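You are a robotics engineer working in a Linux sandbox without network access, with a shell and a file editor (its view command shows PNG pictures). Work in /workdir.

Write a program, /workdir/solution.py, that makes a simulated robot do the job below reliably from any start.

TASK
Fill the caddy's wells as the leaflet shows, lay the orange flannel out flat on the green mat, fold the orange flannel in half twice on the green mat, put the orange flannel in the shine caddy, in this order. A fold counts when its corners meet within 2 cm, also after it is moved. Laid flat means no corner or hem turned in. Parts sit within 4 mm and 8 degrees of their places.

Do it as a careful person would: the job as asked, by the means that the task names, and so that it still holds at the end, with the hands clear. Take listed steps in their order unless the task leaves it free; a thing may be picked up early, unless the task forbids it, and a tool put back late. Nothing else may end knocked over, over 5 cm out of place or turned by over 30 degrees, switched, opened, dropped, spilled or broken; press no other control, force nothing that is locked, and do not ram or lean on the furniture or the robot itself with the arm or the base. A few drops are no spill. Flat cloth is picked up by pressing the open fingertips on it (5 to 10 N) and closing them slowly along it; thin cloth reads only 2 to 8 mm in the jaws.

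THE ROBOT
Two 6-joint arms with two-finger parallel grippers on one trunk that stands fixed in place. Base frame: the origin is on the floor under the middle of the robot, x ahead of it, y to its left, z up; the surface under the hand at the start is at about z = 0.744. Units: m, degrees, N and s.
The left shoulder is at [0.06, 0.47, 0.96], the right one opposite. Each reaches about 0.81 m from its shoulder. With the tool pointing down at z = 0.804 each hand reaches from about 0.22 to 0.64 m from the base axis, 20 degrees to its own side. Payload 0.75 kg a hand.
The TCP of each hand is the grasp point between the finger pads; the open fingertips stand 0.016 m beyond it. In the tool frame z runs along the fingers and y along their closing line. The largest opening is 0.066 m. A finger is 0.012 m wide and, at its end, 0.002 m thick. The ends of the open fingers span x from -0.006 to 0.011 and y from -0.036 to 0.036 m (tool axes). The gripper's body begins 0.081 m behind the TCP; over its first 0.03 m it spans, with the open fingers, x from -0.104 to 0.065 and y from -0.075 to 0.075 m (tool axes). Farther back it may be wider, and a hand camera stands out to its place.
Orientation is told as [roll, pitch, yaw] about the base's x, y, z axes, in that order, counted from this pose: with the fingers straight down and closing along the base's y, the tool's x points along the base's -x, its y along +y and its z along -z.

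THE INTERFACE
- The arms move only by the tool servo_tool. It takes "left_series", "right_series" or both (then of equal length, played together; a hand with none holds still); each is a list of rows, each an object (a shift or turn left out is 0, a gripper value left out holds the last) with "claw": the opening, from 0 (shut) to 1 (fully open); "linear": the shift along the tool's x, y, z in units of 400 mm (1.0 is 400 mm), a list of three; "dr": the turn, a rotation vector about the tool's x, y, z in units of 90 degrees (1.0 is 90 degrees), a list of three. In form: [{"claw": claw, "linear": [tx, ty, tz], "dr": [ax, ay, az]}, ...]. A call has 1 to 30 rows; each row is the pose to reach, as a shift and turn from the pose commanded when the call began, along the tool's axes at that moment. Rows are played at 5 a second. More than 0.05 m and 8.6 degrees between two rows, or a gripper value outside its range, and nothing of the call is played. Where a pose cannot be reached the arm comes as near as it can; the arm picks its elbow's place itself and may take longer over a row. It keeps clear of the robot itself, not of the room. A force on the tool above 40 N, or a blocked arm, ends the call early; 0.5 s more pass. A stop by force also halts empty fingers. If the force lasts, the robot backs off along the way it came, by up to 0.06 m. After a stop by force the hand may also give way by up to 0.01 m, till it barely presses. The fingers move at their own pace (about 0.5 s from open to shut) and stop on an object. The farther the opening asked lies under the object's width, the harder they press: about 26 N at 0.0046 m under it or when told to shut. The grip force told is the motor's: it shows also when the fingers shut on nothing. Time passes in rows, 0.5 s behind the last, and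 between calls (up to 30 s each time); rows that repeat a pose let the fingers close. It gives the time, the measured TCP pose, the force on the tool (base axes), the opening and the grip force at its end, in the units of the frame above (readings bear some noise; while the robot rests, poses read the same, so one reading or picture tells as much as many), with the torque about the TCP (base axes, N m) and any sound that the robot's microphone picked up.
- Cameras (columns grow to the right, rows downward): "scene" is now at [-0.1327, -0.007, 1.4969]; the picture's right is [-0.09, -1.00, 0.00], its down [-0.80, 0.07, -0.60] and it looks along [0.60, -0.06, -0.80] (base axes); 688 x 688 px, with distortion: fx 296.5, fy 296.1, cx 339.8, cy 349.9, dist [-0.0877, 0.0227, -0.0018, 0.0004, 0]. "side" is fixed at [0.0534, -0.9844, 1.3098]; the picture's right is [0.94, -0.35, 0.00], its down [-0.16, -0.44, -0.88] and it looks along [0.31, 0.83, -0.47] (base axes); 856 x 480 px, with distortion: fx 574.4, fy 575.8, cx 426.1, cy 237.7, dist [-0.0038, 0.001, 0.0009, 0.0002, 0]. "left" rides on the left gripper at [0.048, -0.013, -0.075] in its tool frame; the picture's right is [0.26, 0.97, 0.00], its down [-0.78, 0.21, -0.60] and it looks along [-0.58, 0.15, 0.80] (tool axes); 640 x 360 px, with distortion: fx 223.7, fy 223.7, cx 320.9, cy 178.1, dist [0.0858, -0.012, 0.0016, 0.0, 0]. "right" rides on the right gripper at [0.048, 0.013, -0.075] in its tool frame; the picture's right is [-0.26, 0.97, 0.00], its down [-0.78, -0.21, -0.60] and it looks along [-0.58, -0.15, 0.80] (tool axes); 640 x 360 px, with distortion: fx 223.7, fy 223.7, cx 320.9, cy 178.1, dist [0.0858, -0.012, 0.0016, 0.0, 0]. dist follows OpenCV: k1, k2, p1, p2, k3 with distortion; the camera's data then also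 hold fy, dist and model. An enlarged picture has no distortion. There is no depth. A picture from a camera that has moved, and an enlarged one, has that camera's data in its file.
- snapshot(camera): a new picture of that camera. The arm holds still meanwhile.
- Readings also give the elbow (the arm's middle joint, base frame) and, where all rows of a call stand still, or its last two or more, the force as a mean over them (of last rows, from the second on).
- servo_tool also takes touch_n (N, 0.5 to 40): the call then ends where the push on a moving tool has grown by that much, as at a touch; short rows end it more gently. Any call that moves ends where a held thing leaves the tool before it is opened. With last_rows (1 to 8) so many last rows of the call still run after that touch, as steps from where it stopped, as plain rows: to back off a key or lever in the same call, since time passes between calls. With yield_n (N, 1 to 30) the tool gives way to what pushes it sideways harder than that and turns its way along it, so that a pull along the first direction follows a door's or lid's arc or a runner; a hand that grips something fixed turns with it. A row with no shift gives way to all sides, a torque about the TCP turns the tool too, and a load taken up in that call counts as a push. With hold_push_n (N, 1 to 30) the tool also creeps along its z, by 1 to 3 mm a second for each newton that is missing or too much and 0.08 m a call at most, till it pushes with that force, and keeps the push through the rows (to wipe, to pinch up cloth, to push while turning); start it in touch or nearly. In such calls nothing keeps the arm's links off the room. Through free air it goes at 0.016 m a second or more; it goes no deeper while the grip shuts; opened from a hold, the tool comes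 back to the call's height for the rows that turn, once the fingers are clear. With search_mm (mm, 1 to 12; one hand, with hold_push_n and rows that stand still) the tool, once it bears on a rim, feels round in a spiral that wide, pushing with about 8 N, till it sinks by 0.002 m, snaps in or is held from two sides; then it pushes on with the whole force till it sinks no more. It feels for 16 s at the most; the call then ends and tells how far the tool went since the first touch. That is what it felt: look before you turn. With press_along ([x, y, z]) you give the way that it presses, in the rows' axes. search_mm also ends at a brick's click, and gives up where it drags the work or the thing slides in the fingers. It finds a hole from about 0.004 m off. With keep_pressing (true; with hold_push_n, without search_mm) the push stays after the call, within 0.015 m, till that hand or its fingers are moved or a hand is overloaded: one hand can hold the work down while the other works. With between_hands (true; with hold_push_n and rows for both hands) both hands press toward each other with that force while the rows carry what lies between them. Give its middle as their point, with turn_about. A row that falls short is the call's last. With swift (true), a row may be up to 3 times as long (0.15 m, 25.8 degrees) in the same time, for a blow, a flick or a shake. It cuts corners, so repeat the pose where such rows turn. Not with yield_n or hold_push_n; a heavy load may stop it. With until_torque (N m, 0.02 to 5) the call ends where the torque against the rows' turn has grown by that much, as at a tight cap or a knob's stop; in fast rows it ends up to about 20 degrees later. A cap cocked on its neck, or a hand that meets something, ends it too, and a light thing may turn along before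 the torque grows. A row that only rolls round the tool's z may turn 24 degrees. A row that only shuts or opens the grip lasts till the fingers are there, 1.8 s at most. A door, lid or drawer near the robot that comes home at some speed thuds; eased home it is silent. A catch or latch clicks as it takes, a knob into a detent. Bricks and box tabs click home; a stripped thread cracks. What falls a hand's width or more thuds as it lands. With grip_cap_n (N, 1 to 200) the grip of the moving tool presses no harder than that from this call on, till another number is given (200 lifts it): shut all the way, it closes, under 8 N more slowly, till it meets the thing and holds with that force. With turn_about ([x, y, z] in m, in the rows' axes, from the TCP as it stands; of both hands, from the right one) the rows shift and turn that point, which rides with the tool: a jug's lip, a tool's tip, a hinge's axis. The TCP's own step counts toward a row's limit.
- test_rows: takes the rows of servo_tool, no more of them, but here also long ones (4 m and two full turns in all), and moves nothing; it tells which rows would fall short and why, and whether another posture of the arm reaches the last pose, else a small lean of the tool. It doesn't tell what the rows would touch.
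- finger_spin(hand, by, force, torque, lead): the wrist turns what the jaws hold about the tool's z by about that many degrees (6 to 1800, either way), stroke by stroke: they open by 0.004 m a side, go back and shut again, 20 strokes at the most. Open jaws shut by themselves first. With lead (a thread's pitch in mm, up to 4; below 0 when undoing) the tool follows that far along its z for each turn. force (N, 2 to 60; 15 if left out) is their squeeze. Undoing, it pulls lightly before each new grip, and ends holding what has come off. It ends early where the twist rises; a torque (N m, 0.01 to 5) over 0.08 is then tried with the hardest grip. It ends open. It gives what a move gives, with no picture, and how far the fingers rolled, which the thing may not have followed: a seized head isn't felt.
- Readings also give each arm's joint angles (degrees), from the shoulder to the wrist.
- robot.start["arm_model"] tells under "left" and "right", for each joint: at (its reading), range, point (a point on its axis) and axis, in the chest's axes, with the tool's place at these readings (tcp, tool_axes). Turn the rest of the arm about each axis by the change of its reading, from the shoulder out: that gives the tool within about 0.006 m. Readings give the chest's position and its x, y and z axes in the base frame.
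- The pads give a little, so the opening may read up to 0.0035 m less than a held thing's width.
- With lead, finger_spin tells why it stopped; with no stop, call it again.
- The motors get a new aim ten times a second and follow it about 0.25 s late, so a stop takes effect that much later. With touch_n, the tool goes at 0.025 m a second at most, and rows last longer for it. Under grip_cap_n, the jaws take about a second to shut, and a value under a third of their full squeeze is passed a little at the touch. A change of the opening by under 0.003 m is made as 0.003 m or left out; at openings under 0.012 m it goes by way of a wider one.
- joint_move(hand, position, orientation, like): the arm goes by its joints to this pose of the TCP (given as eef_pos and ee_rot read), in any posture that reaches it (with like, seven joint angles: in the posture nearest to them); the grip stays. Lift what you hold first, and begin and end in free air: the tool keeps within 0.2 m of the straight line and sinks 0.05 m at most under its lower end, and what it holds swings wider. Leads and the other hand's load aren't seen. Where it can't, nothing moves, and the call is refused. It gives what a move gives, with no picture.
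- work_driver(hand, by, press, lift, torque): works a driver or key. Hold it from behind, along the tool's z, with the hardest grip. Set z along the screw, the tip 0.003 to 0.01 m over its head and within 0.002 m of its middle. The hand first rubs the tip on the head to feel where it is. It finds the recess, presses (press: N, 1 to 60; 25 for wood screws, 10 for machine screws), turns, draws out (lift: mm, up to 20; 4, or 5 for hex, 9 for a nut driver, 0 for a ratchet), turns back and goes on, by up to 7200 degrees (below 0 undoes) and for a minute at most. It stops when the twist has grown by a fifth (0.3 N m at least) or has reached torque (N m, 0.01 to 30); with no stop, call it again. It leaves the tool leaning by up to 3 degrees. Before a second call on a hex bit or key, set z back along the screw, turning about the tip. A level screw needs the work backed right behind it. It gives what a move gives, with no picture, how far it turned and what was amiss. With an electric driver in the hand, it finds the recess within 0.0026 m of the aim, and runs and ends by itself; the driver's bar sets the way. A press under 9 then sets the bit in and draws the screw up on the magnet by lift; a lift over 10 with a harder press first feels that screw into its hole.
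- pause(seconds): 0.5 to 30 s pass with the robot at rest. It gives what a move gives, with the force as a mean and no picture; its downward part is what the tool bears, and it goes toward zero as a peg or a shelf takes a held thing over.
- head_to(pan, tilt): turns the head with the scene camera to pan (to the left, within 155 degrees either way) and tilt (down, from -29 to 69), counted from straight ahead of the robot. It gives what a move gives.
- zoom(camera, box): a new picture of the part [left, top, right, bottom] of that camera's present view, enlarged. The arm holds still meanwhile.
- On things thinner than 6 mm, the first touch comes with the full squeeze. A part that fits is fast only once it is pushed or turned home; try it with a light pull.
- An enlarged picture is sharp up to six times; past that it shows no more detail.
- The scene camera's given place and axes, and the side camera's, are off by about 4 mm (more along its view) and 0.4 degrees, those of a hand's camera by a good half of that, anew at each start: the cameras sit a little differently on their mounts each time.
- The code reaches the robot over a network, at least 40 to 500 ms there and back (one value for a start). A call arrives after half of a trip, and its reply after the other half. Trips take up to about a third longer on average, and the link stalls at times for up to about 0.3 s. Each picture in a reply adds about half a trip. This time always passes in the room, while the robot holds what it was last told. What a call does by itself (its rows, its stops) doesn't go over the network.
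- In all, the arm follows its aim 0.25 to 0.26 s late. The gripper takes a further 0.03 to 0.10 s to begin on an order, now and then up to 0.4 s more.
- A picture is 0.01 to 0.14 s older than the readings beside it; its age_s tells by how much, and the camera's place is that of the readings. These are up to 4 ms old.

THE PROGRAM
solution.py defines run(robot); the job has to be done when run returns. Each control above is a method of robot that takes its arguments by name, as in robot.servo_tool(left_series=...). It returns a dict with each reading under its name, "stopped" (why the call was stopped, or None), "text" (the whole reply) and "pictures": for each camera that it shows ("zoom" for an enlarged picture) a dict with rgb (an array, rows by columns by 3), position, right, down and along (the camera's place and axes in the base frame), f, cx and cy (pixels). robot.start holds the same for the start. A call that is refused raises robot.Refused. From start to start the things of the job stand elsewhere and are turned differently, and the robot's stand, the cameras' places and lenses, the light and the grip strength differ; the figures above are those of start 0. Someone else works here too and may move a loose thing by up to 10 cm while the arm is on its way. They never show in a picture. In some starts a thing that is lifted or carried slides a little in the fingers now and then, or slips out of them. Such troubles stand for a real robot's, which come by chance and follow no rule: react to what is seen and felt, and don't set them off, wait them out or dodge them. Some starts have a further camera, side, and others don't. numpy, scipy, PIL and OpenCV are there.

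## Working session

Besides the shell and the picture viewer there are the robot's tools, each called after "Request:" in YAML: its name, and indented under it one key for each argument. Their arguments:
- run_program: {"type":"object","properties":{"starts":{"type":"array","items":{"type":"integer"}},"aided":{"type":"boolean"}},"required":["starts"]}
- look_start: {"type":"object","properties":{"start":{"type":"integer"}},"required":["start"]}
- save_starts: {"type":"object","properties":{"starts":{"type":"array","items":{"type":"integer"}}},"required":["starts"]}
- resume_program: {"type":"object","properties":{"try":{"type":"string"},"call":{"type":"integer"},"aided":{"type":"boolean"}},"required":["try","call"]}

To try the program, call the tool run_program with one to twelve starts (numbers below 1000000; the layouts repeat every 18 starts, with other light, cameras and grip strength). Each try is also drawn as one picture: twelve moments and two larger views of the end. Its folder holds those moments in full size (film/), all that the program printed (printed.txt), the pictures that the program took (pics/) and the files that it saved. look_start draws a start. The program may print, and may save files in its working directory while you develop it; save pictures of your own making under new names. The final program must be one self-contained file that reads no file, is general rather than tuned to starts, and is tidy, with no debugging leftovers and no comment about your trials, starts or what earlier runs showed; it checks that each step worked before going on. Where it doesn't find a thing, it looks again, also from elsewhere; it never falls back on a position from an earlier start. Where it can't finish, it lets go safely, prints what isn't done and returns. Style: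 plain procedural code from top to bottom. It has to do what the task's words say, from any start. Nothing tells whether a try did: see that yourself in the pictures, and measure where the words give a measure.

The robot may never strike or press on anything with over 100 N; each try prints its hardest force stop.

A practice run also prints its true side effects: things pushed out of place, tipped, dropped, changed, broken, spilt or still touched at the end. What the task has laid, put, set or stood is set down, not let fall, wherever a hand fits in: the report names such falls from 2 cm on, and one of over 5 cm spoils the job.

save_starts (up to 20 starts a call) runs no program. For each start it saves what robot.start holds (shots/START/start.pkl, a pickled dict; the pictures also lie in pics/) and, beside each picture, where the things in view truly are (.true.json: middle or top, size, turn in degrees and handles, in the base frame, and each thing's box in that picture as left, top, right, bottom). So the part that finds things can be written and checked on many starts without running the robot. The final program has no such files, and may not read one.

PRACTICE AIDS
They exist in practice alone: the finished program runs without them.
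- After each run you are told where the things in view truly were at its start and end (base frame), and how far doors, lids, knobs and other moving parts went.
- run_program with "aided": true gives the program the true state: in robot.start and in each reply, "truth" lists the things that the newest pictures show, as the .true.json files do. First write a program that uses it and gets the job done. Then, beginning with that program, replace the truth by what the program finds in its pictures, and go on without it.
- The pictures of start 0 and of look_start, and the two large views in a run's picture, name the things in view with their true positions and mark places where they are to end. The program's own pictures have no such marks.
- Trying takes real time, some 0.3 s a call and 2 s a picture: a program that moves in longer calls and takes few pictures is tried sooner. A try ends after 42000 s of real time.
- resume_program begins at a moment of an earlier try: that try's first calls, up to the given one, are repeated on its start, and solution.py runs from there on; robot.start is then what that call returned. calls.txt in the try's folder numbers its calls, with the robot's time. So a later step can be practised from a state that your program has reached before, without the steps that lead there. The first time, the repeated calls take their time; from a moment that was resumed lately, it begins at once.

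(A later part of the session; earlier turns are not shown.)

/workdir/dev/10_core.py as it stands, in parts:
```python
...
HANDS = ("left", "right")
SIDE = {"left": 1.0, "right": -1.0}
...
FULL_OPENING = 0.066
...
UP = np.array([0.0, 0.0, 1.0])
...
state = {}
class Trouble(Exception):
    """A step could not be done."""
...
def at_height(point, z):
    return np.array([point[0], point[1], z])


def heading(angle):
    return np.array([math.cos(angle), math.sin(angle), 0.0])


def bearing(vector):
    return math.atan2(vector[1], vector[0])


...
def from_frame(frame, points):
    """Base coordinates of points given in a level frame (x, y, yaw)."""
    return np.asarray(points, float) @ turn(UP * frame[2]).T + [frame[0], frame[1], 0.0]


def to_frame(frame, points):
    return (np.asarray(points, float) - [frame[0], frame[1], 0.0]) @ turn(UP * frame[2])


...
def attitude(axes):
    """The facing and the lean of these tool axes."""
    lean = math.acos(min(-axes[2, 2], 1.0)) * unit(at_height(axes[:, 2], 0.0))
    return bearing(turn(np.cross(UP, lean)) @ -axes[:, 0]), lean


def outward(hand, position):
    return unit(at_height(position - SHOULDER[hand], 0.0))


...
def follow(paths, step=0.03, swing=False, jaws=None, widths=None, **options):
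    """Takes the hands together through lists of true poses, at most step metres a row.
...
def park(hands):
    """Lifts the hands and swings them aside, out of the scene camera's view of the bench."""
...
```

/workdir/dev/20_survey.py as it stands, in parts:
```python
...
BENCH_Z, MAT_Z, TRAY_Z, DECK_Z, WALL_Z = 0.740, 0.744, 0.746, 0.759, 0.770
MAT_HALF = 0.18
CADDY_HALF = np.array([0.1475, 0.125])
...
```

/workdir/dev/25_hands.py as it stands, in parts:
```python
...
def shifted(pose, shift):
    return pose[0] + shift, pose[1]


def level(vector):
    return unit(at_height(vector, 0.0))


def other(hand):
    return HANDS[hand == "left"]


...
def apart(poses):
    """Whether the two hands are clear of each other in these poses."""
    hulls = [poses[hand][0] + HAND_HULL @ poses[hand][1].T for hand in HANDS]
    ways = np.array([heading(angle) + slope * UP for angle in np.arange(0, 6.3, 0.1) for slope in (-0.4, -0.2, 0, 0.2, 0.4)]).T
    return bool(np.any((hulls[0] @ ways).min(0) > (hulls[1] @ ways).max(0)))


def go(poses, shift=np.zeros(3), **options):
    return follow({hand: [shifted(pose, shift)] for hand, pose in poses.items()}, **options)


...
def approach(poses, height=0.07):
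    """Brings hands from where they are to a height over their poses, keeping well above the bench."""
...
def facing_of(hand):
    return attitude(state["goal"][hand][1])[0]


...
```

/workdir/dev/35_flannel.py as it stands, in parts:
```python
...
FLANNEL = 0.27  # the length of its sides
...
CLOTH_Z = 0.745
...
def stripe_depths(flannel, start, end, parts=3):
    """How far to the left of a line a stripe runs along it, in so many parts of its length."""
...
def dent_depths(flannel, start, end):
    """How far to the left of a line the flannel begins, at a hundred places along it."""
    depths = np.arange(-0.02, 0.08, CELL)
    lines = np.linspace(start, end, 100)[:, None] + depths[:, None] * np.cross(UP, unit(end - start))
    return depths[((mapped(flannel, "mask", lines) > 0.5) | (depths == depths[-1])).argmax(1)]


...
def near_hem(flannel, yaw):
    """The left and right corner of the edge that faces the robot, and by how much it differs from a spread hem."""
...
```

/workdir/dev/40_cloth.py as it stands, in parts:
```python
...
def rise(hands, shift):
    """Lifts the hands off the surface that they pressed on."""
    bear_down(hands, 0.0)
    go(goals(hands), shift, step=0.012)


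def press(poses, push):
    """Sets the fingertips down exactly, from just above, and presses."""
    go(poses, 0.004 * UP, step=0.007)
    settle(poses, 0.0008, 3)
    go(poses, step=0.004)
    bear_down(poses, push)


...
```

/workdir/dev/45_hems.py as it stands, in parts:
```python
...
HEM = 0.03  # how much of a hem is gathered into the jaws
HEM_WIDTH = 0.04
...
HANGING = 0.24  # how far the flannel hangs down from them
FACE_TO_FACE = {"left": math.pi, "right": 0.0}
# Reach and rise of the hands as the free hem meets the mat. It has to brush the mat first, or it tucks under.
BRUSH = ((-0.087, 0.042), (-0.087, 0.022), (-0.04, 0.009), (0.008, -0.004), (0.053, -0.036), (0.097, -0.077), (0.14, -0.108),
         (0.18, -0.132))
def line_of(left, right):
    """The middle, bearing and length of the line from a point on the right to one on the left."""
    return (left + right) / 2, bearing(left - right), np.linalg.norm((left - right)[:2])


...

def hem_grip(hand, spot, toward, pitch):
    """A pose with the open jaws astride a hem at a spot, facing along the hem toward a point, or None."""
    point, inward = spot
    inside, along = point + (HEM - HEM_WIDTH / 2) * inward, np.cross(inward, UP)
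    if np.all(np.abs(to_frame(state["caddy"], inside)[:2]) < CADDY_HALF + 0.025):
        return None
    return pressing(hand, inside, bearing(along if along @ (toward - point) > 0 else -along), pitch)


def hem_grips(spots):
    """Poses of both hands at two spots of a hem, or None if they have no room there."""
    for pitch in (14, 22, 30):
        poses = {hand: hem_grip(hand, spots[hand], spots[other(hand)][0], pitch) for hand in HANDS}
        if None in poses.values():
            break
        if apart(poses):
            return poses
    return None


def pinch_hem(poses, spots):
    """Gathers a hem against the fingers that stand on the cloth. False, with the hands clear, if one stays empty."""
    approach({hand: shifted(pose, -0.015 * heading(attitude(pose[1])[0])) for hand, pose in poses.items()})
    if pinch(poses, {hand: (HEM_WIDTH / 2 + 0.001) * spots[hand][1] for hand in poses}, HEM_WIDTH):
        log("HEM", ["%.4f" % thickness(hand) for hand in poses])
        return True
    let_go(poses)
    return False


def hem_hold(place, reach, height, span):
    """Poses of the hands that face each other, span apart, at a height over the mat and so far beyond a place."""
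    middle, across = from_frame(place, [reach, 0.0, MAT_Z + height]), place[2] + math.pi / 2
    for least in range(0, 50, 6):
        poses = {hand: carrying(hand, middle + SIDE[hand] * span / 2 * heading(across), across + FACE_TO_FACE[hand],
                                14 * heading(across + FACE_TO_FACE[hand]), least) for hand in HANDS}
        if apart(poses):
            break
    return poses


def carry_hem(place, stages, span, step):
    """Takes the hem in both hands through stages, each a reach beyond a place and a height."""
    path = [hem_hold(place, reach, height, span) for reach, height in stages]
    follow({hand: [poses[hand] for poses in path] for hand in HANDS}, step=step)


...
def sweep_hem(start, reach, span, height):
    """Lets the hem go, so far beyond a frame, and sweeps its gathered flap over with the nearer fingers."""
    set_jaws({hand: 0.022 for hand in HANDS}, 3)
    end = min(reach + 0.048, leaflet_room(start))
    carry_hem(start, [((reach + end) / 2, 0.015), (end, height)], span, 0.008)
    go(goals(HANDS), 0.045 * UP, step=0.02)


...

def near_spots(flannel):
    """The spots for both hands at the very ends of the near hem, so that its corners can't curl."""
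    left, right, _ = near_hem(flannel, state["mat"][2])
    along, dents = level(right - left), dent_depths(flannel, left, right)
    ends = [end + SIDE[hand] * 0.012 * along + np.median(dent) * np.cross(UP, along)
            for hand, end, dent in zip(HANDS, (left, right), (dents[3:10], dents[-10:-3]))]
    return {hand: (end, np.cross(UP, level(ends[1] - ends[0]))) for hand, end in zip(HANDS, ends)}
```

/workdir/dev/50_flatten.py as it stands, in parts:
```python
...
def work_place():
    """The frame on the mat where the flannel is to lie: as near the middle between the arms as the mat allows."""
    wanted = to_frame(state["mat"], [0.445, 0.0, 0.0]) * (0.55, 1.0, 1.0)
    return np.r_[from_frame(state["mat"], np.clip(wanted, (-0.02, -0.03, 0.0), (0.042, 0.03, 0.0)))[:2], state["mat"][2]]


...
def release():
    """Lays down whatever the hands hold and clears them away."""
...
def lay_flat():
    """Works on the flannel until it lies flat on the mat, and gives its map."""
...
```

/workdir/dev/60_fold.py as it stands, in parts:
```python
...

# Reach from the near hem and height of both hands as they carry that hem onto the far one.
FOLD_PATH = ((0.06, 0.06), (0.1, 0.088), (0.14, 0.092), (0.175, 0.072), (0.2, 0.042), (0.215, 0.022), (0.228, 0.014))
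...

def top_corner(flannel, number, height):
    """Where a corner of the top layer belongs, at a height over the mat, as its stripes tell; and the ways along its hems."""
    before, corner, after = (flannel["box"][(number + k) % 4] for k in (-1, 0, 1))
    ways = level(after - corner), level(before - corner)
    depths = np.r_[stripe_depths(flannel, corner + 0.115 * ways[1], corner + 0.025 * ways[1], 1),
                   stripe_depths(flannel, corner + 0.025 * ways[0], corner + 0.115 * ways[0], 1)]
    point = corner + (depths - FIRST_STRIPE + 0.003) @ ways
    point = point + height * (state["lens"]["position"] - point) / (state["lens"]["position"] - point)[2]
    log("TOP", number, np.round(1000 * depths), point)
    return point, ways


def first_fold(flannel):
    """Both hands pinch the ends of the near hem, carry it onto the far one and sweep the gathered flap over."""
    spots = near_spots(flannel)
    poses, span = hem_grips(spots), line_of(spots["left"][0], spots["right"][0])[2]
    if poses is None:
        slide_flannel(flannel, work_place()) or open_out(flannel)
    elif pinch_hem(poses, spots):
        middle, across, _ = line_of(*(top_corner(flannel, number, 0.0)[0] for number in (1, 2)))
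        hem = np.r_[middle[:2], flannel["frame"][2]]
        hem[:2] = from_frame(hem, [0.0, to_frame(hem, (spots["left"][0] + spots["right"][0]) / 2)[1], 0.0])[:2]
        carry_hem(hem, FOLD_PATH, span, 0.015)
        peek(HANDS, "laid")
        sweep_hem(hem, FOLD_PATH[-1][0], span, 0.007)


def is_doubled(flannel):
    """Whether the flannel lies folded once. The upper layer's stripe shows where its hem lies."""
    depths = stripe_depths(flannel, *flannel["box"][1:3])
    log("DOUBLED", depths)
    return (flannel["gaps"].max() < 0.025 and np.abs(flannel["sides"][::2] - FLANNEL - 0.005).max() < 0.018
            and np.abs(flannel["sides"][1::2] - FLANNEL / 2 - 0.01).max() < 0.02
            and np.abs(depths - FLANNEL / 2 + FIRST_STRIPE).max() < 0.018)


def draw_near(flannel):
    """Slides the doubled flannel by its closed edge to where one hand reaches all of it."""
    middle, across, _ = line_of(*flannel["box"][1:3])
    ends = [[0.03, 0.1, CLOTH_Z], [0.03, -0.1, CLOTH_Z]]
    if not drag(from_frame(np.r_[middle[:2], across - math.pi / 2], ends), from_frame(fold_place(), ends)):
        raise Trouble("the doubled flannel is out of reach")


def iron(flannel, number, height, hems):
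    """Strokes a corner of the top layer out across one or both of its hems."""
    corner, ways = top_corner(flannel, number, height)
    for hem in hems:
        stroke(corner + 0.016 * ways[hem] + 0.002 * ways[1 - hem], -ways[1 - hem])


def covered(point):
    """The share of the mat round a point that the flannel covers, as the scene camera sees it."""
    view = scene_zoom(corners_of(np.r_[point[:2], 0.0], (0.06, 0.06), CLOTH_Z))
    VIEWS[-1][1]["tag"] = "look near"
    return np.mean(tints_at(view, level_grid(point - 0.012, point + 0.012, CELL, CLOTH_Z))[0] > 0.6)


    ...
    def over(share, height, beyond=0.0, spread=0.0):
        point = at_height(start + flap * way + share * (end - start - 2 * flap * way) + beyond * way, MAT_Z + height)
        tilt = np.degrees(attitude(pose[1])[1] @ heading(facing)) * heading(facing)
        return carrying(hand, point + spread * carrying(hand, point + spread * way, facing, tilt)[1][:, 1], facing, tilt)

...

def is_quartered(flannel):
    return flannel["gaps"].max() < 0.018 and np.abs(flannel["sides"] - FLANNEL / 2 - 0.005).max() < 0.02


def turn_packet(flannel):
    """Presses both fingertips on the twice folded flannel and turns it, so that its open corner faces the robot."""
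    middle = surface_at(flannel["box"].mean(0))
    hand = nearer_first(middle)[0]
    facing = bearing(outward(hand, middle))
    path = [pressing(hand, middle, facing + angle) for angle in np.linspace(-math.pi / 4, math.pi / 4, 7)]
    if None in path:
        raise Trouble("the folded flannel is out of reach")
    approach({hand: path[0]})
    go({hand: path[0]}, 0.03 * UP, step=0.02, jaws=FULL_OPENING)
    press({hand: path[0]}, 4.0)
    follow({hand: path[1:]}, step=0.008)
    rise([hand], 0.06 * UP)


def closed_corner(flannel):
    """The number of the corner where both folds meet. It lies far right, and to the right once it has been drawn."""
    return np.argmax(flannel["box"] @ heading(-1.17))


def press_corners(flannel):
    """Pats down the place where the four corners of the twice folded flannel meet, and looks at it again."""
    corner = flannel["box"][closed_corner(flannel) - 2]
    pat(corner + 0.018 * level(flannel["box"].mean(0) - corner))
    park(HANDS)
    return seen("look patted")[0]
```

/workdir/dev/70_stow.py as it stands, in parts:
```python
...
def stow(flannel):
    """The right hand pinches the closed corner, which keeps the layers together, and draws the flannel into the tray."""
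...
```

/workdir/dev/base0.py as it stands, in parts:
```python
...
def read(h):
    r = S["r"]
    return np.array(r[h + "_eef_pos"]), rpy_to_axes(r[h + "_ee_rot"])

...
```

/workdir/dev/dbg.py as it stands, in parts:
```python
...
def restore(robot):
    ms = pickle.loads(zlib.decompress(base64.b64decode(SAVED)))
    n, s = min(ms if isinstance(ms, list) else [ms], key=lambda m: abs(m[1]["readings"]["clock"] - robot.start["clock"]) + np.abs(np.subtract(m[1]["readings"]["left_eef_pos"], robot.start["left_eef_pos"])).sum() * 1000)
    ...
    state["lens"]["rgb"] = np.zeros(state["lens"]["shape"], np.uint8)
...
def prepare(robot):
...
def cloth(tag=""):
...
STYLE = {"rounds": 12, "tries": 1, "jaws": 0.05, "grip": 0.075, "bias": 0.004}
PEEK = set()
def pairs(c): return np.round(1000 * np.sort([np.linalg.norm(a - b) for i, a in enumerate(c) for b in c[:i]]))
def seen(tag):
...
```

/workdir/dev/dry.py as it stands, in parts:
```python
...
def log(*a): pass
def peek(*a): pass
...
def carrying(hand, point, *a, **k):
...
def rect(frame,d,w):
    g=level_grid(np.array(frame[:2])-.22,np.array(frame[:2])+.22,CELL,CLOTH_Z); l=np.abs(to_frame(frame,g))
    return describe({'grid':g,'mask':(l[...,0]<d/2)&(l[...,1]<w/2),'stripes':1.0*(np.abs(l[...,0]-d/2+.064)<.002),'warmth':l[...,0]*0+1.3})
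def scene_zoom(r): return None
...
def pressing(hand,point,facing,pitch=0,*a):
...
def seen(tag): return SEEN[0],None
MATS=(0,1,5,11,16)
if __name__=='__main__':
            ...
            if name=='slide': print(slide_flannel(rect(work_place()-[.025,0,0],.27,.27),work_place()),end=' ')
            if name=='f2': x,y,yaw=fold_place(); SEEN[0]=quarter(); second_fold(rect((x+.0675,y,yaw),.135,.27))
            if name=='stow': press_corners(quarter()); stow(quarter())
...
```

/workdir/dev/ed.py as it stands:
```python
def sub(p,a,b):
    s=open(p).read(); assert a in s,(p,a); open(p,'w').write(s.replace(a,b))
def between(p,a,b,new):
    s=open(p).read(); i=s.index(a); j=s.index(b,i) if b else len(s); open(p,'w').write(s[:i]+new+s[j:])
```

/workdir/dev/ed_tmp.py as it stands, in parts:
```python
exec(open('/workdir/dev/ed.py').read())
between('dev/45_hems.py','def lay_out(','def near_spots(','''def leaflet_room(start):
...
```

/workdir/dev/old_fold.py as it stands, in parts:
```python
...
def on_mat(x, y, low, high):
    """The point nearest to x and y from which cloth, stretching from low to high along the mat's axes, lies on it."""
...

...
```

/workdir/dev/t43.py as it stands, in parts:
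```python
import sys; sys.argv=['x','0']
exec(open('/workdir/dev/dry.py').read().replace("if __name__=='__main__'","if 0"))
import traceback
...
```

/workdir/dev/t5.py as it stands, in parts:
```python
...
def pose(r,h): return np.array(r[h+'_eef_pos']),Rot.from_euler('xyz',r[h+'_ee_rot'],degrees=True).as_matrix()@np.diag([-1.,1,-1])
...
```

```bash
cd /workdir && cp dev/60_fold.py dev/old_fold15.py && cp dev/45_hems.py dev/old_hems15.py
cat > /tmp/p.py <<'E'
exec(open('/workdir/dev/ed.py').read())
p='/workdir/dev/45_hems.py'
between(p,'def hem_grip(hand','def pinch_hem','''def hem_grip(hand, spot, toward, pitch):
    """A pose with the open jaws astride a hem at a spot, or None. The fingers lean along the hem toward a point.

    With a pitch below zero, the hand has its back to that point."""
    point, inward = spot
    inside, along = point + (HEM - HEM_WIDTH / 2) * inward, np.cross(inward, UP)
    if np.all(np.abs(to_frame(state["caddy"], inside)[:2]) < CADDY_HALF + 0.025):
        return None
    return pressing(hand, inside, bearing(along if (along @ (toward - point) > 0) == (pitch >= 0) else -along), pitch)


def hem_grips(spots, pitches=(14, 22, 30)):
    """Poses of both hands at two spots of a hem, or None if they have no room there."""
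    for pitch in pitches:
        poses = {hand: hem_grip(hand, spots[hand], spots[other(hand)][0], pitch) for hand in HANDS}
        if None in poses.values():
            break
        if apart(poses):
            return poses
    return None


''')
between(p,'def hem_hold','def carry_hem','''def hem_hold(place, reach, height, span):
    """Poses of the hands, span apart, at a height over the mat and so far beyond a place.

    They face each other or stand back to back, as they took the hem."""
    middle, across = from_frame(place, [reach, 0.0, MAT_Z + height]), place[2] + math.pi / 2
    flip, pitch = (math.pi, BACK_PITCH) if math.sin(facing_of("left")) > 0 and span < FLANNEL / 2 else (0.0, 14)
    for least in range(0, 50, 6):
        poses = {hand: carrying(hand, middle + SIDE[hand] * span / 2 * heading(across), across + FACE_TO_FACE[hand] + flip,
                                -SIDE[hand] * pitch * heading(across), least) for hand in HANDS}
        if apart(poses):
            break
    return poses


''')
sub(p,'FACE_TO_FACE = {"left": math.pi, "right": 0.0}\n','FACE_TO_FACE = {"left": math.pi, "right": 0.0}\nBACK_PITCH = 18  # back to back, the hands come much nearer to each other\n')
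s=open(p).read(); i=s.index('def near_spots')
s=s[:i]+'''def near_spots(flannel, gaps):
    """The spots for both hands near the ends of the near hem, so that its corners can't curl."""
    left, right, _ = near_hem(flannel, flannel["frame"][2])
    along, dents = level(right - left), dent_depths(flannel, left, right)
    ends = [end + SIDE[hand] * gap * along + np.median(dent) * np.cross(UP, along)
            for hand, end, gap, dent in zip(HANDS, (left, right), gaps, (dents[3:15], dents[-15:-3]))]
    return {hand: (end, np.cross(UP, level(ends[1] - ends[0]))) for hand, end in zip(HANDS, ends)}
'''
open(p,'w').write(s)
p='/workdir/dev/60_fold.py'
between(p,'# Reach from the near hem','def top_corner','''# Reach beyond the middle stripe and height of both hands as they carry the near hem onto the far one.
FOLD_PATH = ((-0.075, 0.06), (-0.035, 0.088), (0.005, 0.092), (0.045, 0.072), (0.075, 0.042), (0.095, 0.022), (0.108, 0.014))


''')
between(p,'def first_fold','def is_doubled','''def fold_line(flannel, spots):
    """The frame on the middle stripe from which the hands, holding the near hem at spots, reach the far hem's ends."""
    near, far = flannel["box"][1:3], flannel["box"][::3]
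    left, right = near + 0.28 * (far - near)
    depths = stripe_depths(flannel, left, right, 2)
    middle, across, _ = line_of(*np.linspace(left, right, 5)[1::2] + depths[:, None] * np.cross(UP, level(right - left)))
    target = (spots["left"][0] + spots["right"][0]) / 2 + (far - near).mean(0)
    log("FOLD LINE", middle, "%.1f" % math.degrees(across), np.round(1000 * depths), "near %.0f" % (1000 * to_frame(np.r_[middle[:2], across], spots["left"][0] / 2 + spots["right"][0] / 2)[1]))
    return np.r_[(middle + (target - middle) @ heading(across) * heading(across))[:2], across - math.pi / 2]


def fold(flannel, gaps, pitches):
    """Both hands pinch the near hem, these gaps from its ends, carry it onto the far one and sweep the gathered flap over."""
    spots = near_spots(flannel, gaps)
    poses, span = hem_grips(spots, pitches), line_of(spots["left"][0], spots["right"][0])[2]
    if poses is None:
        raise Trouble("the flannel's hem is out of reach")
    if pinch_hem(poses, spots):
        line = fold_line(flannel, spots)
        carry_hem(line, FOLD_PATH, span, 0.015)
        peek(HANDS, "laid")
        sweep_hem(line, FOLD_PATH[-1][0], span, 0.007)


def first_fold(flannel):
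    fold(flannel, (0.012, 0.012), (14, 22, 30))


def second_fold(flannel):
    fold(flannel, (0.018, 0.014), (-BACK_PITCH, -BACK_PITCH - 6))


''')
between(p,'def draw_near','def iron','''def on_mat(point, half):
    """The place nearest to a point where a cloth, this long and wide from its middle, lies on the mat."""
    room = MAT_HALF - np.r_[half, 0.0] - 0.008
    return from_frame(state["mat"], np.clip(to_frame(state["mat"], point), -room, room))[:2]


def turn_strip(flannel):
    """Presses both hands on the doubled flannel and turns it, so that its closed edge lies on the right."""
    end = np.r_[on_mat([0.42, 0.0, 0.0], (FLANNEL / 2, FLANNEL / 4)), state["mat"][2] + math.pi / 2]
    path = [{hand: carrying(hand, from_frame(frame, [-0.01, 0.1 * SIDE[hand], MAT_Z + 0.004]), frame[2], least=8) for hand in HANDS}
            for frame in np.linspace(flannel["frame"], end, 9)]
    log("TWIST apart", [apart(poses) for poses in path])
    approach(path[0])
    go(path[0], 0.03 * UP, step=0.02, jaws=0.0)
    press(path[0], 4.0)
    follow({hand: [poses[hand] for poses in path[1:]] for hand in HANDS}, step=0.008)
    rise(HANDS, 0.06 * UP)


''')
between(p,'def covered','def is_quartered','')
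between(p,'def turn_packet','def closed_corner','''def turn_packet(flannel):
    """Presses both fingertips on the twice folded flannel, draws it near and turns its open corner toward the robot."""
    start, end = flannel["box"].mean(0), np.r_[on_mat([0.38, -0.08, 0.0], (0.095, 0.095)), CLOTH_Z]
    facing = bearing(outward("right", start)) - 0.25
    path = [pressing("right", start + math.sin(angle) * (end - start), facing + angle) for angle in np.linspace(0, math.pi / 2, 9)]
    if None in path:
        raise Trouble("the folded flannel is out of reach")
    approach({"right": path[0]})
    go({"right": path[0]}, 0.03 * UP, step=0.02, jaws=FULL_OPENING)
    press({"right": path[0]}, 4.0)
    follow({"right": path[1:]}, step=0.008)
    rise(["right"], 0.06 * UP)


''')
p='/workdir/dev/dry.py'
sub(p,"'stripes':1.0*(np.abs(l[...,0]-d/2+.064)<.002)","'stripes':1.0*((np.abs(l[...,0]-d/2+.064)<.002)|(l[...,0]<.002)|(np.abs(l[...,1]-w/2+.064)<.002))")
between(p,"            if name=='f2'","            park(HANDS)\n        except","""            if name=='tw': x,y,yaw=work_place(); turn_strip(rect((x+.0675,y,yaw),.135,.27))
            sp=on_mat([0.42, 0.0, 0.0], (FLANNEL / 2, FLANNEL / 4))
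            if name=='f2': second_fold(rect((*sp,0),.27,.14))
            if name=='tp': turn_packet(rect((sp[0]+.0675,sp[1],0),.135,.135))
            pk=rect((*on_mat([0.38, -0.08, 0.0], (0.095, 0.095)),0),.135,.135)
            if name=='stow': press_corners(pk); stow(pk)
""")
sub(p,"MATS=(0,1,5,11,16)","MATS=(0,1,5,14,16)")
E
python3 /tmp/p.py && python3 dev/dry.py 0 f1 tw f2 tp && python3 dev/dry.py 3 tw f2 tp
```

```text
f1  0 [14, 14]  l q2< 73 q4  -18..  0 q5  38.. 89 q6   -0.. 62 j  9 x0.278 r q2< 58 q4   -0.. 35 q5  22.. 89 q6  -98..  0 j 10 x0.278 short 0 clash 0
f1  1 [14, 14]  l q2< 73 q4  -31..  0 q5  24.. 89 q6   -0.. 78 j  8 x0.278 r q2< 73 q4   -0.. 25 q5  28.. 89 q6  -78..  0 j 10 x0.278 short 20 clash 0
f1  5 [14, 14]  l q2< 72 q4  -21..  0 q5  28.. 89 q6   -0.. 70 j 11 x0.278 r q2< 73 q4   -0.. 18 q5  33.. 89 q6  -68..  0 j 11 x0.278 short 0 clash 0
f1 14 [14, 14]  l q2< 56 q4  -52..  0 q5  17.. 89 q6   -0..107 j 17 x0.260 r q2< 63 q4   -0.. 47 q5  17.. 89 q6  -96..  0 j 16 x0.261 short 0 clash 0
f1 16 [14, 14]  l q2< 72 q4  -20..  0 q5  33.. 89 q6   -0.. 74 j  9 x0.278 r q2< 72 q4   -0.. 20 q5  33.. 89 q6  -74..  0 j  9 x0.278 short 0 clash 0
tw  0 []  l q2< 73 q4   -0..  0 q5  53.. 89 q6 -153..  0 j  7 x0.241 r q2< 73 q4   -0..  0 q5  42.. 89 q6  -47.. 32 j  5 x0.278 short 0 clash 0
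tw  1 []  l q2< 74 q4   -0..  0 q5  40.. 89 q6 -150..  0 j  7 x0.261 r q2< 73 q4   -0..  0 q5  45.. 89 q6  -49.. 29 j  5 x0.278 short 0 clash 0
tw  5 []  l q2< 61 q4   -0..  0 q5  44.. 89 q6 -152..  0 j  6 x0.250 r q2< 74 q4   -0..  0 q5  50.. 89 q6  -45.. 43 j  7 x0.278 short 0 clash 0
tw 14 []  l q2< 55 q4   -0..  0 q5  39.. 89 q6 -155..  0 j  7 x0.229 r q2< 73 q4   -0..  0 q5  53.. 89 q6  -43.. 47 j  5 x0.278 short 0 clash 0
tw 16 []  l q2< 71 q4   -0..  0 q5  49.. 89 q6 -148..  0 j  8 x0.271 r q2< 74 q4   -0..  0 q5  38.. 89 q6  -47.. 38 j  7 x0.278 short 0 clash 4
f2  0 [-18, -18]  l q2< 72 q4  -25..  0 q5  32.. 89 q6 -141..  0 j  9 x0.278 r q2< 70 q4   -0.. 32 q5  26.. 89 q6   -0..132 j 10 x0.278 short 8 clash 1
f2  1 [-18, -18]  l q2< 74 q4  -37..  0 q5  27.. 89 q6 -137..  0 j  8 x0.278 r q2< 74 q4   -0.. 25 q5  30.. 89 q6   -0..129 j  8 x0.278 short 10 clash 1
f2  5 [-18, -18]  l q2< 73 q4  -22..  0 q5  29.. 89 q6 -137..  0 j  9 x0.278 r q2< 73 q4   -0.. 23 q5  28.. 89 q6   -0..136 j  9 x0.278 short 0 clash 1
f2 14 [-18, -18]  l q2< 65 q4  -52..  0 q5  20.. 89 q6 -142..  0 j 16 x0.256 r q2< 65 q4   -0.. 53 q5  20.. 89 q6   -0..141 j 17 x0.256 short 8 clash 1
f2 16 [-18, -18]  l q2< 74 q4  -32..  0 q5  32.. 89 q6 -133..  0 j  8 x0.278 r q2< 73 q4   -0.. 33 q5  32.. 89 q6   -0..133 j  8 x0.278 short 0 clash 1
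tp  0 [0, 0, 0, 0]  r q2< 73 q4   -3..  0 q5  56.. 89 q6  -71.. 17 j  8 x0.278 short 0 clash 0
tp  1 [0, 0, 0, 0]  r q2< 73 q4   -6..  1 q5  54.. 89 q6  -72.. 19 j  8 x0.278 short 0 clash 0
tp  5 [0, 0, 0, 0]  r q2< 73 q4   -6..  1 q5  53.. 89 q6  -68.. 19 j  7 x0.278 short 0 clash 0
tp 14 [0, 0, 0, 0]  r q2< 73 q4   -3..  1 q5  62.. 89 q6  -71.. 17 j  7 x0.278 short 0 clash 0
tp 16 [0, 0, 0, 0]  r q2< 74 q4  -11..  2 q5  44.. 89 q6  -72.. 23 j  7 x0.278 short 0 clash 0
tw  0 []  l q2< 74 q4    1..  1 q5  47.. 90 q6 -153..  1 j  7 x0.224 r q2< 73 q4   -6.. -3 q5  42.. 89 q6  -46.. 33 j  5 x0.274 short 0 clash 0
tw  1 []  l q2< 75 q4    1..  1 q5  32.. 90 q6 -150..  1 j  7 x0.244 r q2< 74 q4   -6.. -3 q5  44.. 89 q6  -49.. 30 j  5 x0.274 short 0 clash 0
tw  5 []  l q2< 65 q4    1..  1 q5  45.. 90 q6 -151..  1 j  6 x0.233 r q2< 74 q4   -6.. -3 q5  47.. 89 q6  -44.. 43 j  7 x0.274 short 0 clash 0
tw 14 []  l q2< 65 q4   -2..  1 q5  40.. 90 q6 -153..  1 j  7 x0.210 r q2< 74 q4   -6.. -3 q5  52.. 89 q6  -42.. 47 j  5 x0.274 short 0 clash 0
tw 16 []  l q2< 73 q4    1..  1 q5  50.. 90 q6 -148..  1 j  7 x0.254 r q2< 74 q4   -6.. -3 q5  38.. 89 q6  -47.. 39 j  7 x0.274 short 0 clash 4
f2  0 [-18, -18]  l q2< 75 q4  -29..  1 q5  32.. 90 q6 -140..  1 j  9 x0.261 r q2< 70 q4   -6.. 26 q5  26.. 89 q6    0..133 j 10 x0.270 short 8 clash 1
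f2  1 [-18, -18]  l q2< 75 q4  -45..  1 q5  23.. 90 q6 -137..  1 j  9 x0.291 r q2< 73 q4   -6.. 21 q5  30.. 89 q6    0..129 j  8 x0.273 short 29 clash 1
f2  5 [-18, -18]  l q2< 74 q4  -28..  1 q5  30.. 90 q6 -137..  1 j  9 x0.262 r q2< 73 q4   -6.. 17 q5  28.. 89 q6    0..137 j  9 x0.270 short 0 clash 1
ERR 50, in second_fold
    fold(flannel, (0.018, 0.014), (-BACK_PITCH, -BACK_PITCH - 6))
    ~~~~^^^^^^^^^^^^^^^^^^^^^^^^^^^^^^^^^^^^^^^^^^^^^^^^^^^^^^^^^
  File "/workdir/dev/60_fold.py", line 37, in fold
    raise Trouble("the flannel's hem is out of reach")
Trouble: the flannel's hem is out of reach

f2 14 [None, None]  short 0 clash 0
f2 16 [-18, -18]  l q2< 74 q4  -31..  1 q5  33.. 90 q6 -133..  1 j  9 x0.291 r q2< 73 q4   -6.. 27 q5  31.. 89 q6    0..133 j  8 x0.273 short 19 clash 1
tp  0 [0, 0, 0, 0]  r q2< 73 q4   -9.. -3 q5  56.. 89 q6  -70.. 17 j  8 x0.274 short 0 clash 0
tp  1 [0, 0, 0, 0]  r q2< 74 q4  -12.. -3 q5  54.. 89 q6  -71.. 20 j  8 x0.274 short 0 clash 0
tp  5 [0, 0, 0, 0]  r q2< 73 q4  -12.. -3 q5  52.. 89 q6  -68.. 20 j  7 x0.274 short 0 clash 0
tp 14 [0, 0, 0, 0]  r q2< 73 q4   -9.. -3 q5  62.. 89 q6  -70.. 17 j  7 x0.274 short 0 clash 0
tp 16 [0, 0, 0, 0]  r q2< 73 q4  -16.. -3 q5  44.. 89 q6  -72.. 23 j  7 x0.274 short 0 clash 0
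```

```bash
cd /workdir && cat > /tmp/p.py <<'E'
exec(open('/workdir/dev/ed.py').read())
p='/workdir/dev/45_hems.py'
sub(p,"shifted(pose, -0.015 * heading(attitude(pose[1])[0]))","shifted(pose, -0.06 * at_height(pose[1][:, 2], 0.0))")
E
python3 /tmp/p.py; cat > dev/e53.py <<'E'

def after(tag):
    release()
    return seen("look " + tag)[0]

def folds(f):
    first_fold(f)
    f = after("first_fold")
    is_doubled(f)
    turn_strip(f)
    f = after("drawn fold")
    PEEK.update(["up", "shut"])
    second_fold(f)
    PEEK.difference_update(["up", "shut"])
    f = after("second_fold")
    turn_packet(f)
    f = after("turned fold")
    log("PAIRS", pairs(cloth("end")))

@guarded
def run(robot):
    if "SAVED" in globals():
        restore(robot)
    else:
        prepare(robot)
    PEEK.update(["laid"])
    STYLE["rounds"] = 10
    folds(lay_flat())
E
sed -n 90,120p dev/dbg.py; cat dev/peeks.py; python3 dev/dry.py 0 f2 | cut -c1-200 | grep -c "clash 0"; dev/build.sh dev/_state.py dev/e53.py
```

```text
def peek(hands, tag):
    for hand in hands:
        if tag in ("push", "shut", "up", "laid", "opened", "swept"):
            r = state["readings"]; g = state["goal"][hand]
            log("  ", tag, hand, tips_of(hand), "miss", np.round((hand_pose(hand)[0] - g[0]) * 1000, 1), "lean %.0f" % math.degrees(math.acos(min(-g[1][2, 2], 1))), "Fz", r[hand + "_wrist_force"][2], "w", r[hand + "_grip_width"], r[hand + "_finger_force"])
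        if tag in PEEK and tag not in ("hang", "laid", "opened"): hand_view(hand, (140, 30, 500, 270)); VIEWS[-1][1]["tag"] = "s " + tag + " " + hand
    if tag in ("down", "opened") and "both" in PEEK:
        state["lens"] = state["lens"]; scene_zoom(corners_of([0.38, 0, 0], (0.01, 0.01), MAT_Z)); cloth(tag)
    if tag in PEEK and tag in ("hang", "laid", "opened"):
        m = np.mean([tips_of(h) for h in hands], 0); m[2] = (m[2] + MAT_Z) / 2
        scene_zoom(corners_of([m[0], m[1], 0], (0.2 if tag == "hang" else 0.12,) * 2, m[2])); VIEWS[-1][1]["tag"] = "look " + tag; cloth(tag)
# peeks.py cols width tags(comma) run:from-to ... : montage of tagged views
exec(open('dev/load.py').read())
cols,w,tags=int(sys.argv[1]),int(sys.argv[2]),sys.argv[3].split(','); ims=[]
for a in sys.argv[4:]:
    run,_,rng=a.partition(':'); lo,hi=map(int,rng.split('-')) if rng else (0,1e9)
    calls,views,st=load_run(run)
    for v in views:
        n=int(os.path.basename(v['file']).split('_')[0])
        if lo<=n<=hi and v.get('tag','').startswith(tuple(tags)):
            im=v['rgb']; h=int(w*im.shape[0]/im.shape[1]); im=cv2.resize(im,(w,h),interpolation=cv2.INTER_AREA)
            cv2.putText(im,'%d:%d %s'%(num(run),n,v.get('tag','')),(2,12),0,.42,(255,255,0),1,cv2.LINE_AA); ims.append(im)
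rows=[ims[i:i+cols] for i in range(0,len(ims),cols)]; out=[]
for r in rows:
    h=max(i.shape[0] for i in r); row=np.zeros((h,w*cols,3),np.uint8)
    for j,i in enumerate(r): row[:i.shape[0],j*w:j*w+w]=i
    out.append(row)
saveim('pics/m.png',np.vstack(out))
5
2432 solution.py
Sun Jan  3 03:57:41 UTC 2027
```

Request:
resume_program:
  try: "101_start9"
  call: 294
  aided: true

```text
start 9: the program ran to its end; ended at 607 s after 86 calls; force stops 0; side effects: none; picture: runs/104_start9/film.png
truly, at the start (base frame, m): wax tin middle [0.348, 0.399, 0.753], turned 103.0 degrees; dauber middle [0.3, 0.301, 0.779], turned 110.0 degrees; cream jar middle [0.374, 0.479, 0.764], turned -29.0 degrees; edge dye bottle middle [0.424, 0.316, 0.777], turned 65.0 degrees; orange flannel middle [0.589, 0.411, 0.756], its own corners [[0.614, 0.402, 0.741], [0.597, 0.319, 0.741], [0.643, 0.329, 0.742], [0.491, 0.436, 0.741]], 34% lying open; green mat top [0.445, 0.065, 0.744], turned -90.0 degrees; caddy top [0.475, -0.26, 0.746], turned -90.0 degrees; shine caddy middle [0.435, -0.26, 0.756], turned -90.0 degrees; steel shank middle [0.38, 0.673, 0.76], turned 0.0 degrees; heel dowel middle [0.473, 0.675, 0.769], turned 0.0 degrees; heel dowel middle [0.518, 0.675, 0.769], turned 0.0 degrees; rubber top piece middle [0.344, 0.735, 0.762], turned 0.0 degrees
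truly, at the end (base frame, m): wax tin middle [0.332, -0.173, 0.759], turned 5.0 degrees; dauber middle [0.332, -0.237, 0.785], turned 94.0 degrees; cream jar middle [0.331, -0.295, 0.77], turned -92.0 degrees; edge dye bottle middle [0.331, -0.352, 0.783], turned 48.0 degrees; orange flannel middle [0.388, -0.018, 0.749], its own corners [[0.327, 0.05, 0.753], [0.326, 0.053, 0.749], [0.324, 0.045, 0.748], [0.333, 0.046, 0.745]], 26% lying open; green mat top [0.445, 0.065, 0.744], turned -90.0 degrees; caddy top [0.475, -0.259, 0.746], turned -90.0 degrees; steel shank middle [0.38, 0.673, 0.76], turned 0.0 degrees; rubber top piece middle [0.344, 0.735, 0.762], turned 0.0 degrees; heel dowel middle [0.473, 0.675, 0.769], turned 0.0 degrees; cork filler middle [0.447, 0.736, 0.76], turned 0.0 degrees; dark heel lift middle [0.344, 0.823, 0.761], turned 0.0 degrees; toe half middle [0.478, -0.698, 0.761], turned 0.0 degrees; heel dowel middle [0.518, 0.675, 0.769], turned 0.0 degrees; toe half middle [0.477, -0.782, 0.761], turned 0.0 degrees; dark heel lift middle [0.444, 0.823, 0.761], turned 0.0 degrees
```

```bash
cd /workdir && cat runs/104_start9/log.txt | grep -v MARK | cut -c1-260 | head -60; python3 dev/peeks.py 5 300 "look laid,look first_fold,look drawn,look ironed,look second_fold,look turned,s " runs/104_start9
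```

```text
294 t451 RESTORED 451.5
296 t451 CLOTH look round0 A 1.056 S [275. 278. 272. 283.] G [4. 1. 2. 2.] N 3 [  2.   1.   2.  -3.  -3.  -2. 273.] 0.98 [[0.58, 0.171, 0.759], [0.318, 0.173, 0.747], [0.312, -0.1, 0.745], [0.583, -0.095, 0.758]] top 0.759 sides [0.266  0.2623 0.2731 0.2714]
296 t451 FLAT? dents 0.004 gaps 0.004 tucks 0.003
304 t465    push left [0.3219 0.1619 0.7475] miss [-1.3  0.3 -0.8] lean 14 Fz 13.0 w 0.0401 0.0
304 t465    push right [ 0.3195 -0.0863  0.7476] miss [ 1.2  1.4 -0.6] lean 14 Fz 9.2 w 0.04 0.4
306 t469    shut left [0.3388 0.159  0.7477] miss [-5.2 -2.3 -0.5] lean 14 Fz 14.1 w 0.001 24.2
306 t469    shut right [ 0.3343 -0.0848  0.7476] miss [-4.9  3.5 -0.6] lean 14 Fz 9.5 w 0.0023 23.5
308 t472    up left [0.3425 0.1574 0.7684] miss [-1.6 -3.6  0.2] lean 14 Fz -5.2 w 0.0009 24.3
308 t472    up right [ 0.3377 -0.0848  0.7699] miss [-1.4  3.2  1.7] lean 14 Fz -4.4 w 0.0023 24.4
313 t478    push left [0.3245 0.1608 0.7478] miss [ 1.3 -0.8 -0.5] lean 14 Fz 10.8 w 0.0405 0.2
315 t482    shut left [0.3389 0.1589 0.7479] miss [-5.1 -2.4 -0.4] lean 14 Fz 15.2 w 0.0039 6.7
317 t485    up left [0.3433 0.1585 0.77  ] miss [-0.9 -2.7  1.7] lean 14 Fz -6.4 w 0.0021 2.1
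317 t485 HEM ['0.0021', '0.0028']
317 t485 FOLD LINE [0.4465 0.0355 0.745 ] 88.7 [58. 58.] near 136
318 t490    laid left [0.5562 0.1638 0.7608] miss [-1.4 -2.3  2.8] lean 14 Fz 1.4 w 0.0021 2.4
318 t490    laid right [ 0.552  -0.0788  0.7664] miss [0.2 4.1 8.3] lean 20 Fz -0.4 w 0.0023 23.6
319 t490 CLOTH laid 0.47 [[0.58, 0.172, 0.759], [0.561, 0.154, 0.769], [0.555, -0.093, 0.762], [0.574, -0.096, 0.758]] top 0.777 sides [0.2681 0.028  0.2472 0.0196]
325 t501 CLOTH look first_fold A 0.525 S [274. 139. 282. 130.] G [1. 4. 0. 3.] N 8 [  3.   1.   2.   6.   3.   4. 281.] 0.5 [[0.6, 0.171, 0.75], [0.598, 0.166, 0.752], [0.579, -0.097, 0.758], [0.574, -0.1, 0.747]] top 0.763 sides [0.2723 0.0057 0.2638 0.0124]
325 t501 PAIRS [  6.  12. 264. 267. 269. 272.]
325 t501 DOUBLED [0.07  0.066 0.068]
325 t501 TWIST apart [True, True, True, True, True, True, True, True, True]
341 t536 CLOTH look drawn fold A 0.520 S [132. 277. 137. 280.] G [2. 5. 2. 3.] N 93 [  5.   2.   2.   3.   3.   6. 137.] 0.5 [[0.296, 0.067, 0.751], [0.299, 0.063, 0.751], [0.565, 0.058, 0.759], [0.568, 0.053, 0.747]] top 0.764 sides [0.2724 0.005  0.2662 0.01
341 t536 PAIRS [  5.  13. 266. 269. 269. 272.]
349 t548    push left [0.3016 0.0493 0.7494] miss [0.1 0.4 1. ] lean 18 Fz 12.4 w 0.0401 0.0
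349 t548    push right [ 0.3007 -0.0552  0.7491] miss [1.9 0.7 0.7] lean 18 Fz 9.2 w 0.04 0.2
351 t552    shut left [0.3157 0.0468 0.7494] miss [-6.5 -1.7  1.1] lean 18 Fz 12.4 w 0.0034 4.0
352 t552    shut right [ 0.3151 -0.0536  0.7493] miss [-4.5  2.9  1. ] lean 18 Fz 11.3 w 0.0039 8.5
355 t556    up left [0.3199 0.0467 0.7697] miss [-2.5 -1.7  1.3] lean 18 Fz -5.0 w 0.0027 2.1
356 t556    up right [ 0.3204 -0.0546  0.7714] miss [0.7 1.8 3. ] lean 18 Fz -4.3 w 0.0025 5.5
357 t556 HEM ['0.0027', '0.0026']
357 t556 FOLD LINE [ 0.4289 -0.0029  0.745 ] 90.2 [62. 63.] near 139
358 t561    laid left [0.5335 0.045  0.759 ] miss [-3.2 -1.2  1. ] lean 22 Fz 2.8 w 0.0027 2.6
358 t561    laid right [ 0.5377 -0.0587  0.7608] miss [ 0.6 -0.   2.8] lean 22 Fz 2.7 w 0.0027 6.2
359 t561 CLOTH laid 0.25 [[0.443, 0.005, 0.782], [0.536, 0.055, 0.764], [0.56, 0.058, 0.754], [0.563, 0.051, 0.747]] top 0.782 sides [0.1332 0.1071 0.0262 0.0103]
366 t579 CLOTH look second_fold A 0.268 S [139. 139. 141. 138.] G [6. 2. 4. 6.] N 90 [  3.   2.   1.   3.   2.   5. 142.] 0.26 [[0.583, 0.042, 0.751], [0.584, 0.057, 0.752], [0.576, 0.059, 0.75], [0.577, 0.05, 0.745]] top 0.766 sides [0.0117 0.0151 0.0085 0.01
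366 t579 PAIRS [ 8. 10. 12. 12. 15. 18.]
380 t607 CLOTH look turned fold A 0.275 S [138. 144. 135. 146.] G [4. 5. 1. 1.] N 94 [  3.   3.   2.   7.   3.  15. 136.] 0.26 [[0.327, 0.05, 0.753], [0.326, 0.053, 0.749], [0.324, 0.045, 0.748], [0.333, 0.046, 0.745]] top 0.766 sides [0.0108 0.0051 0.0083 0.0
380 t607 PAIRS [ 5.  8.  8. 10. 11. 11.]
380 t607 CLOTH end 0.26 [[0.327, 0.05, 0.753], [0.326, 0.053, 0.749], [0.324, 0.045, 0.748], [0.333, 0.046, 0.745]] top 0.766 sides [0.0108 0.0051 0.0083 0.0095]
380 t607 PAIRS [ 5.  8.  8. 10. 11. 11.]
```

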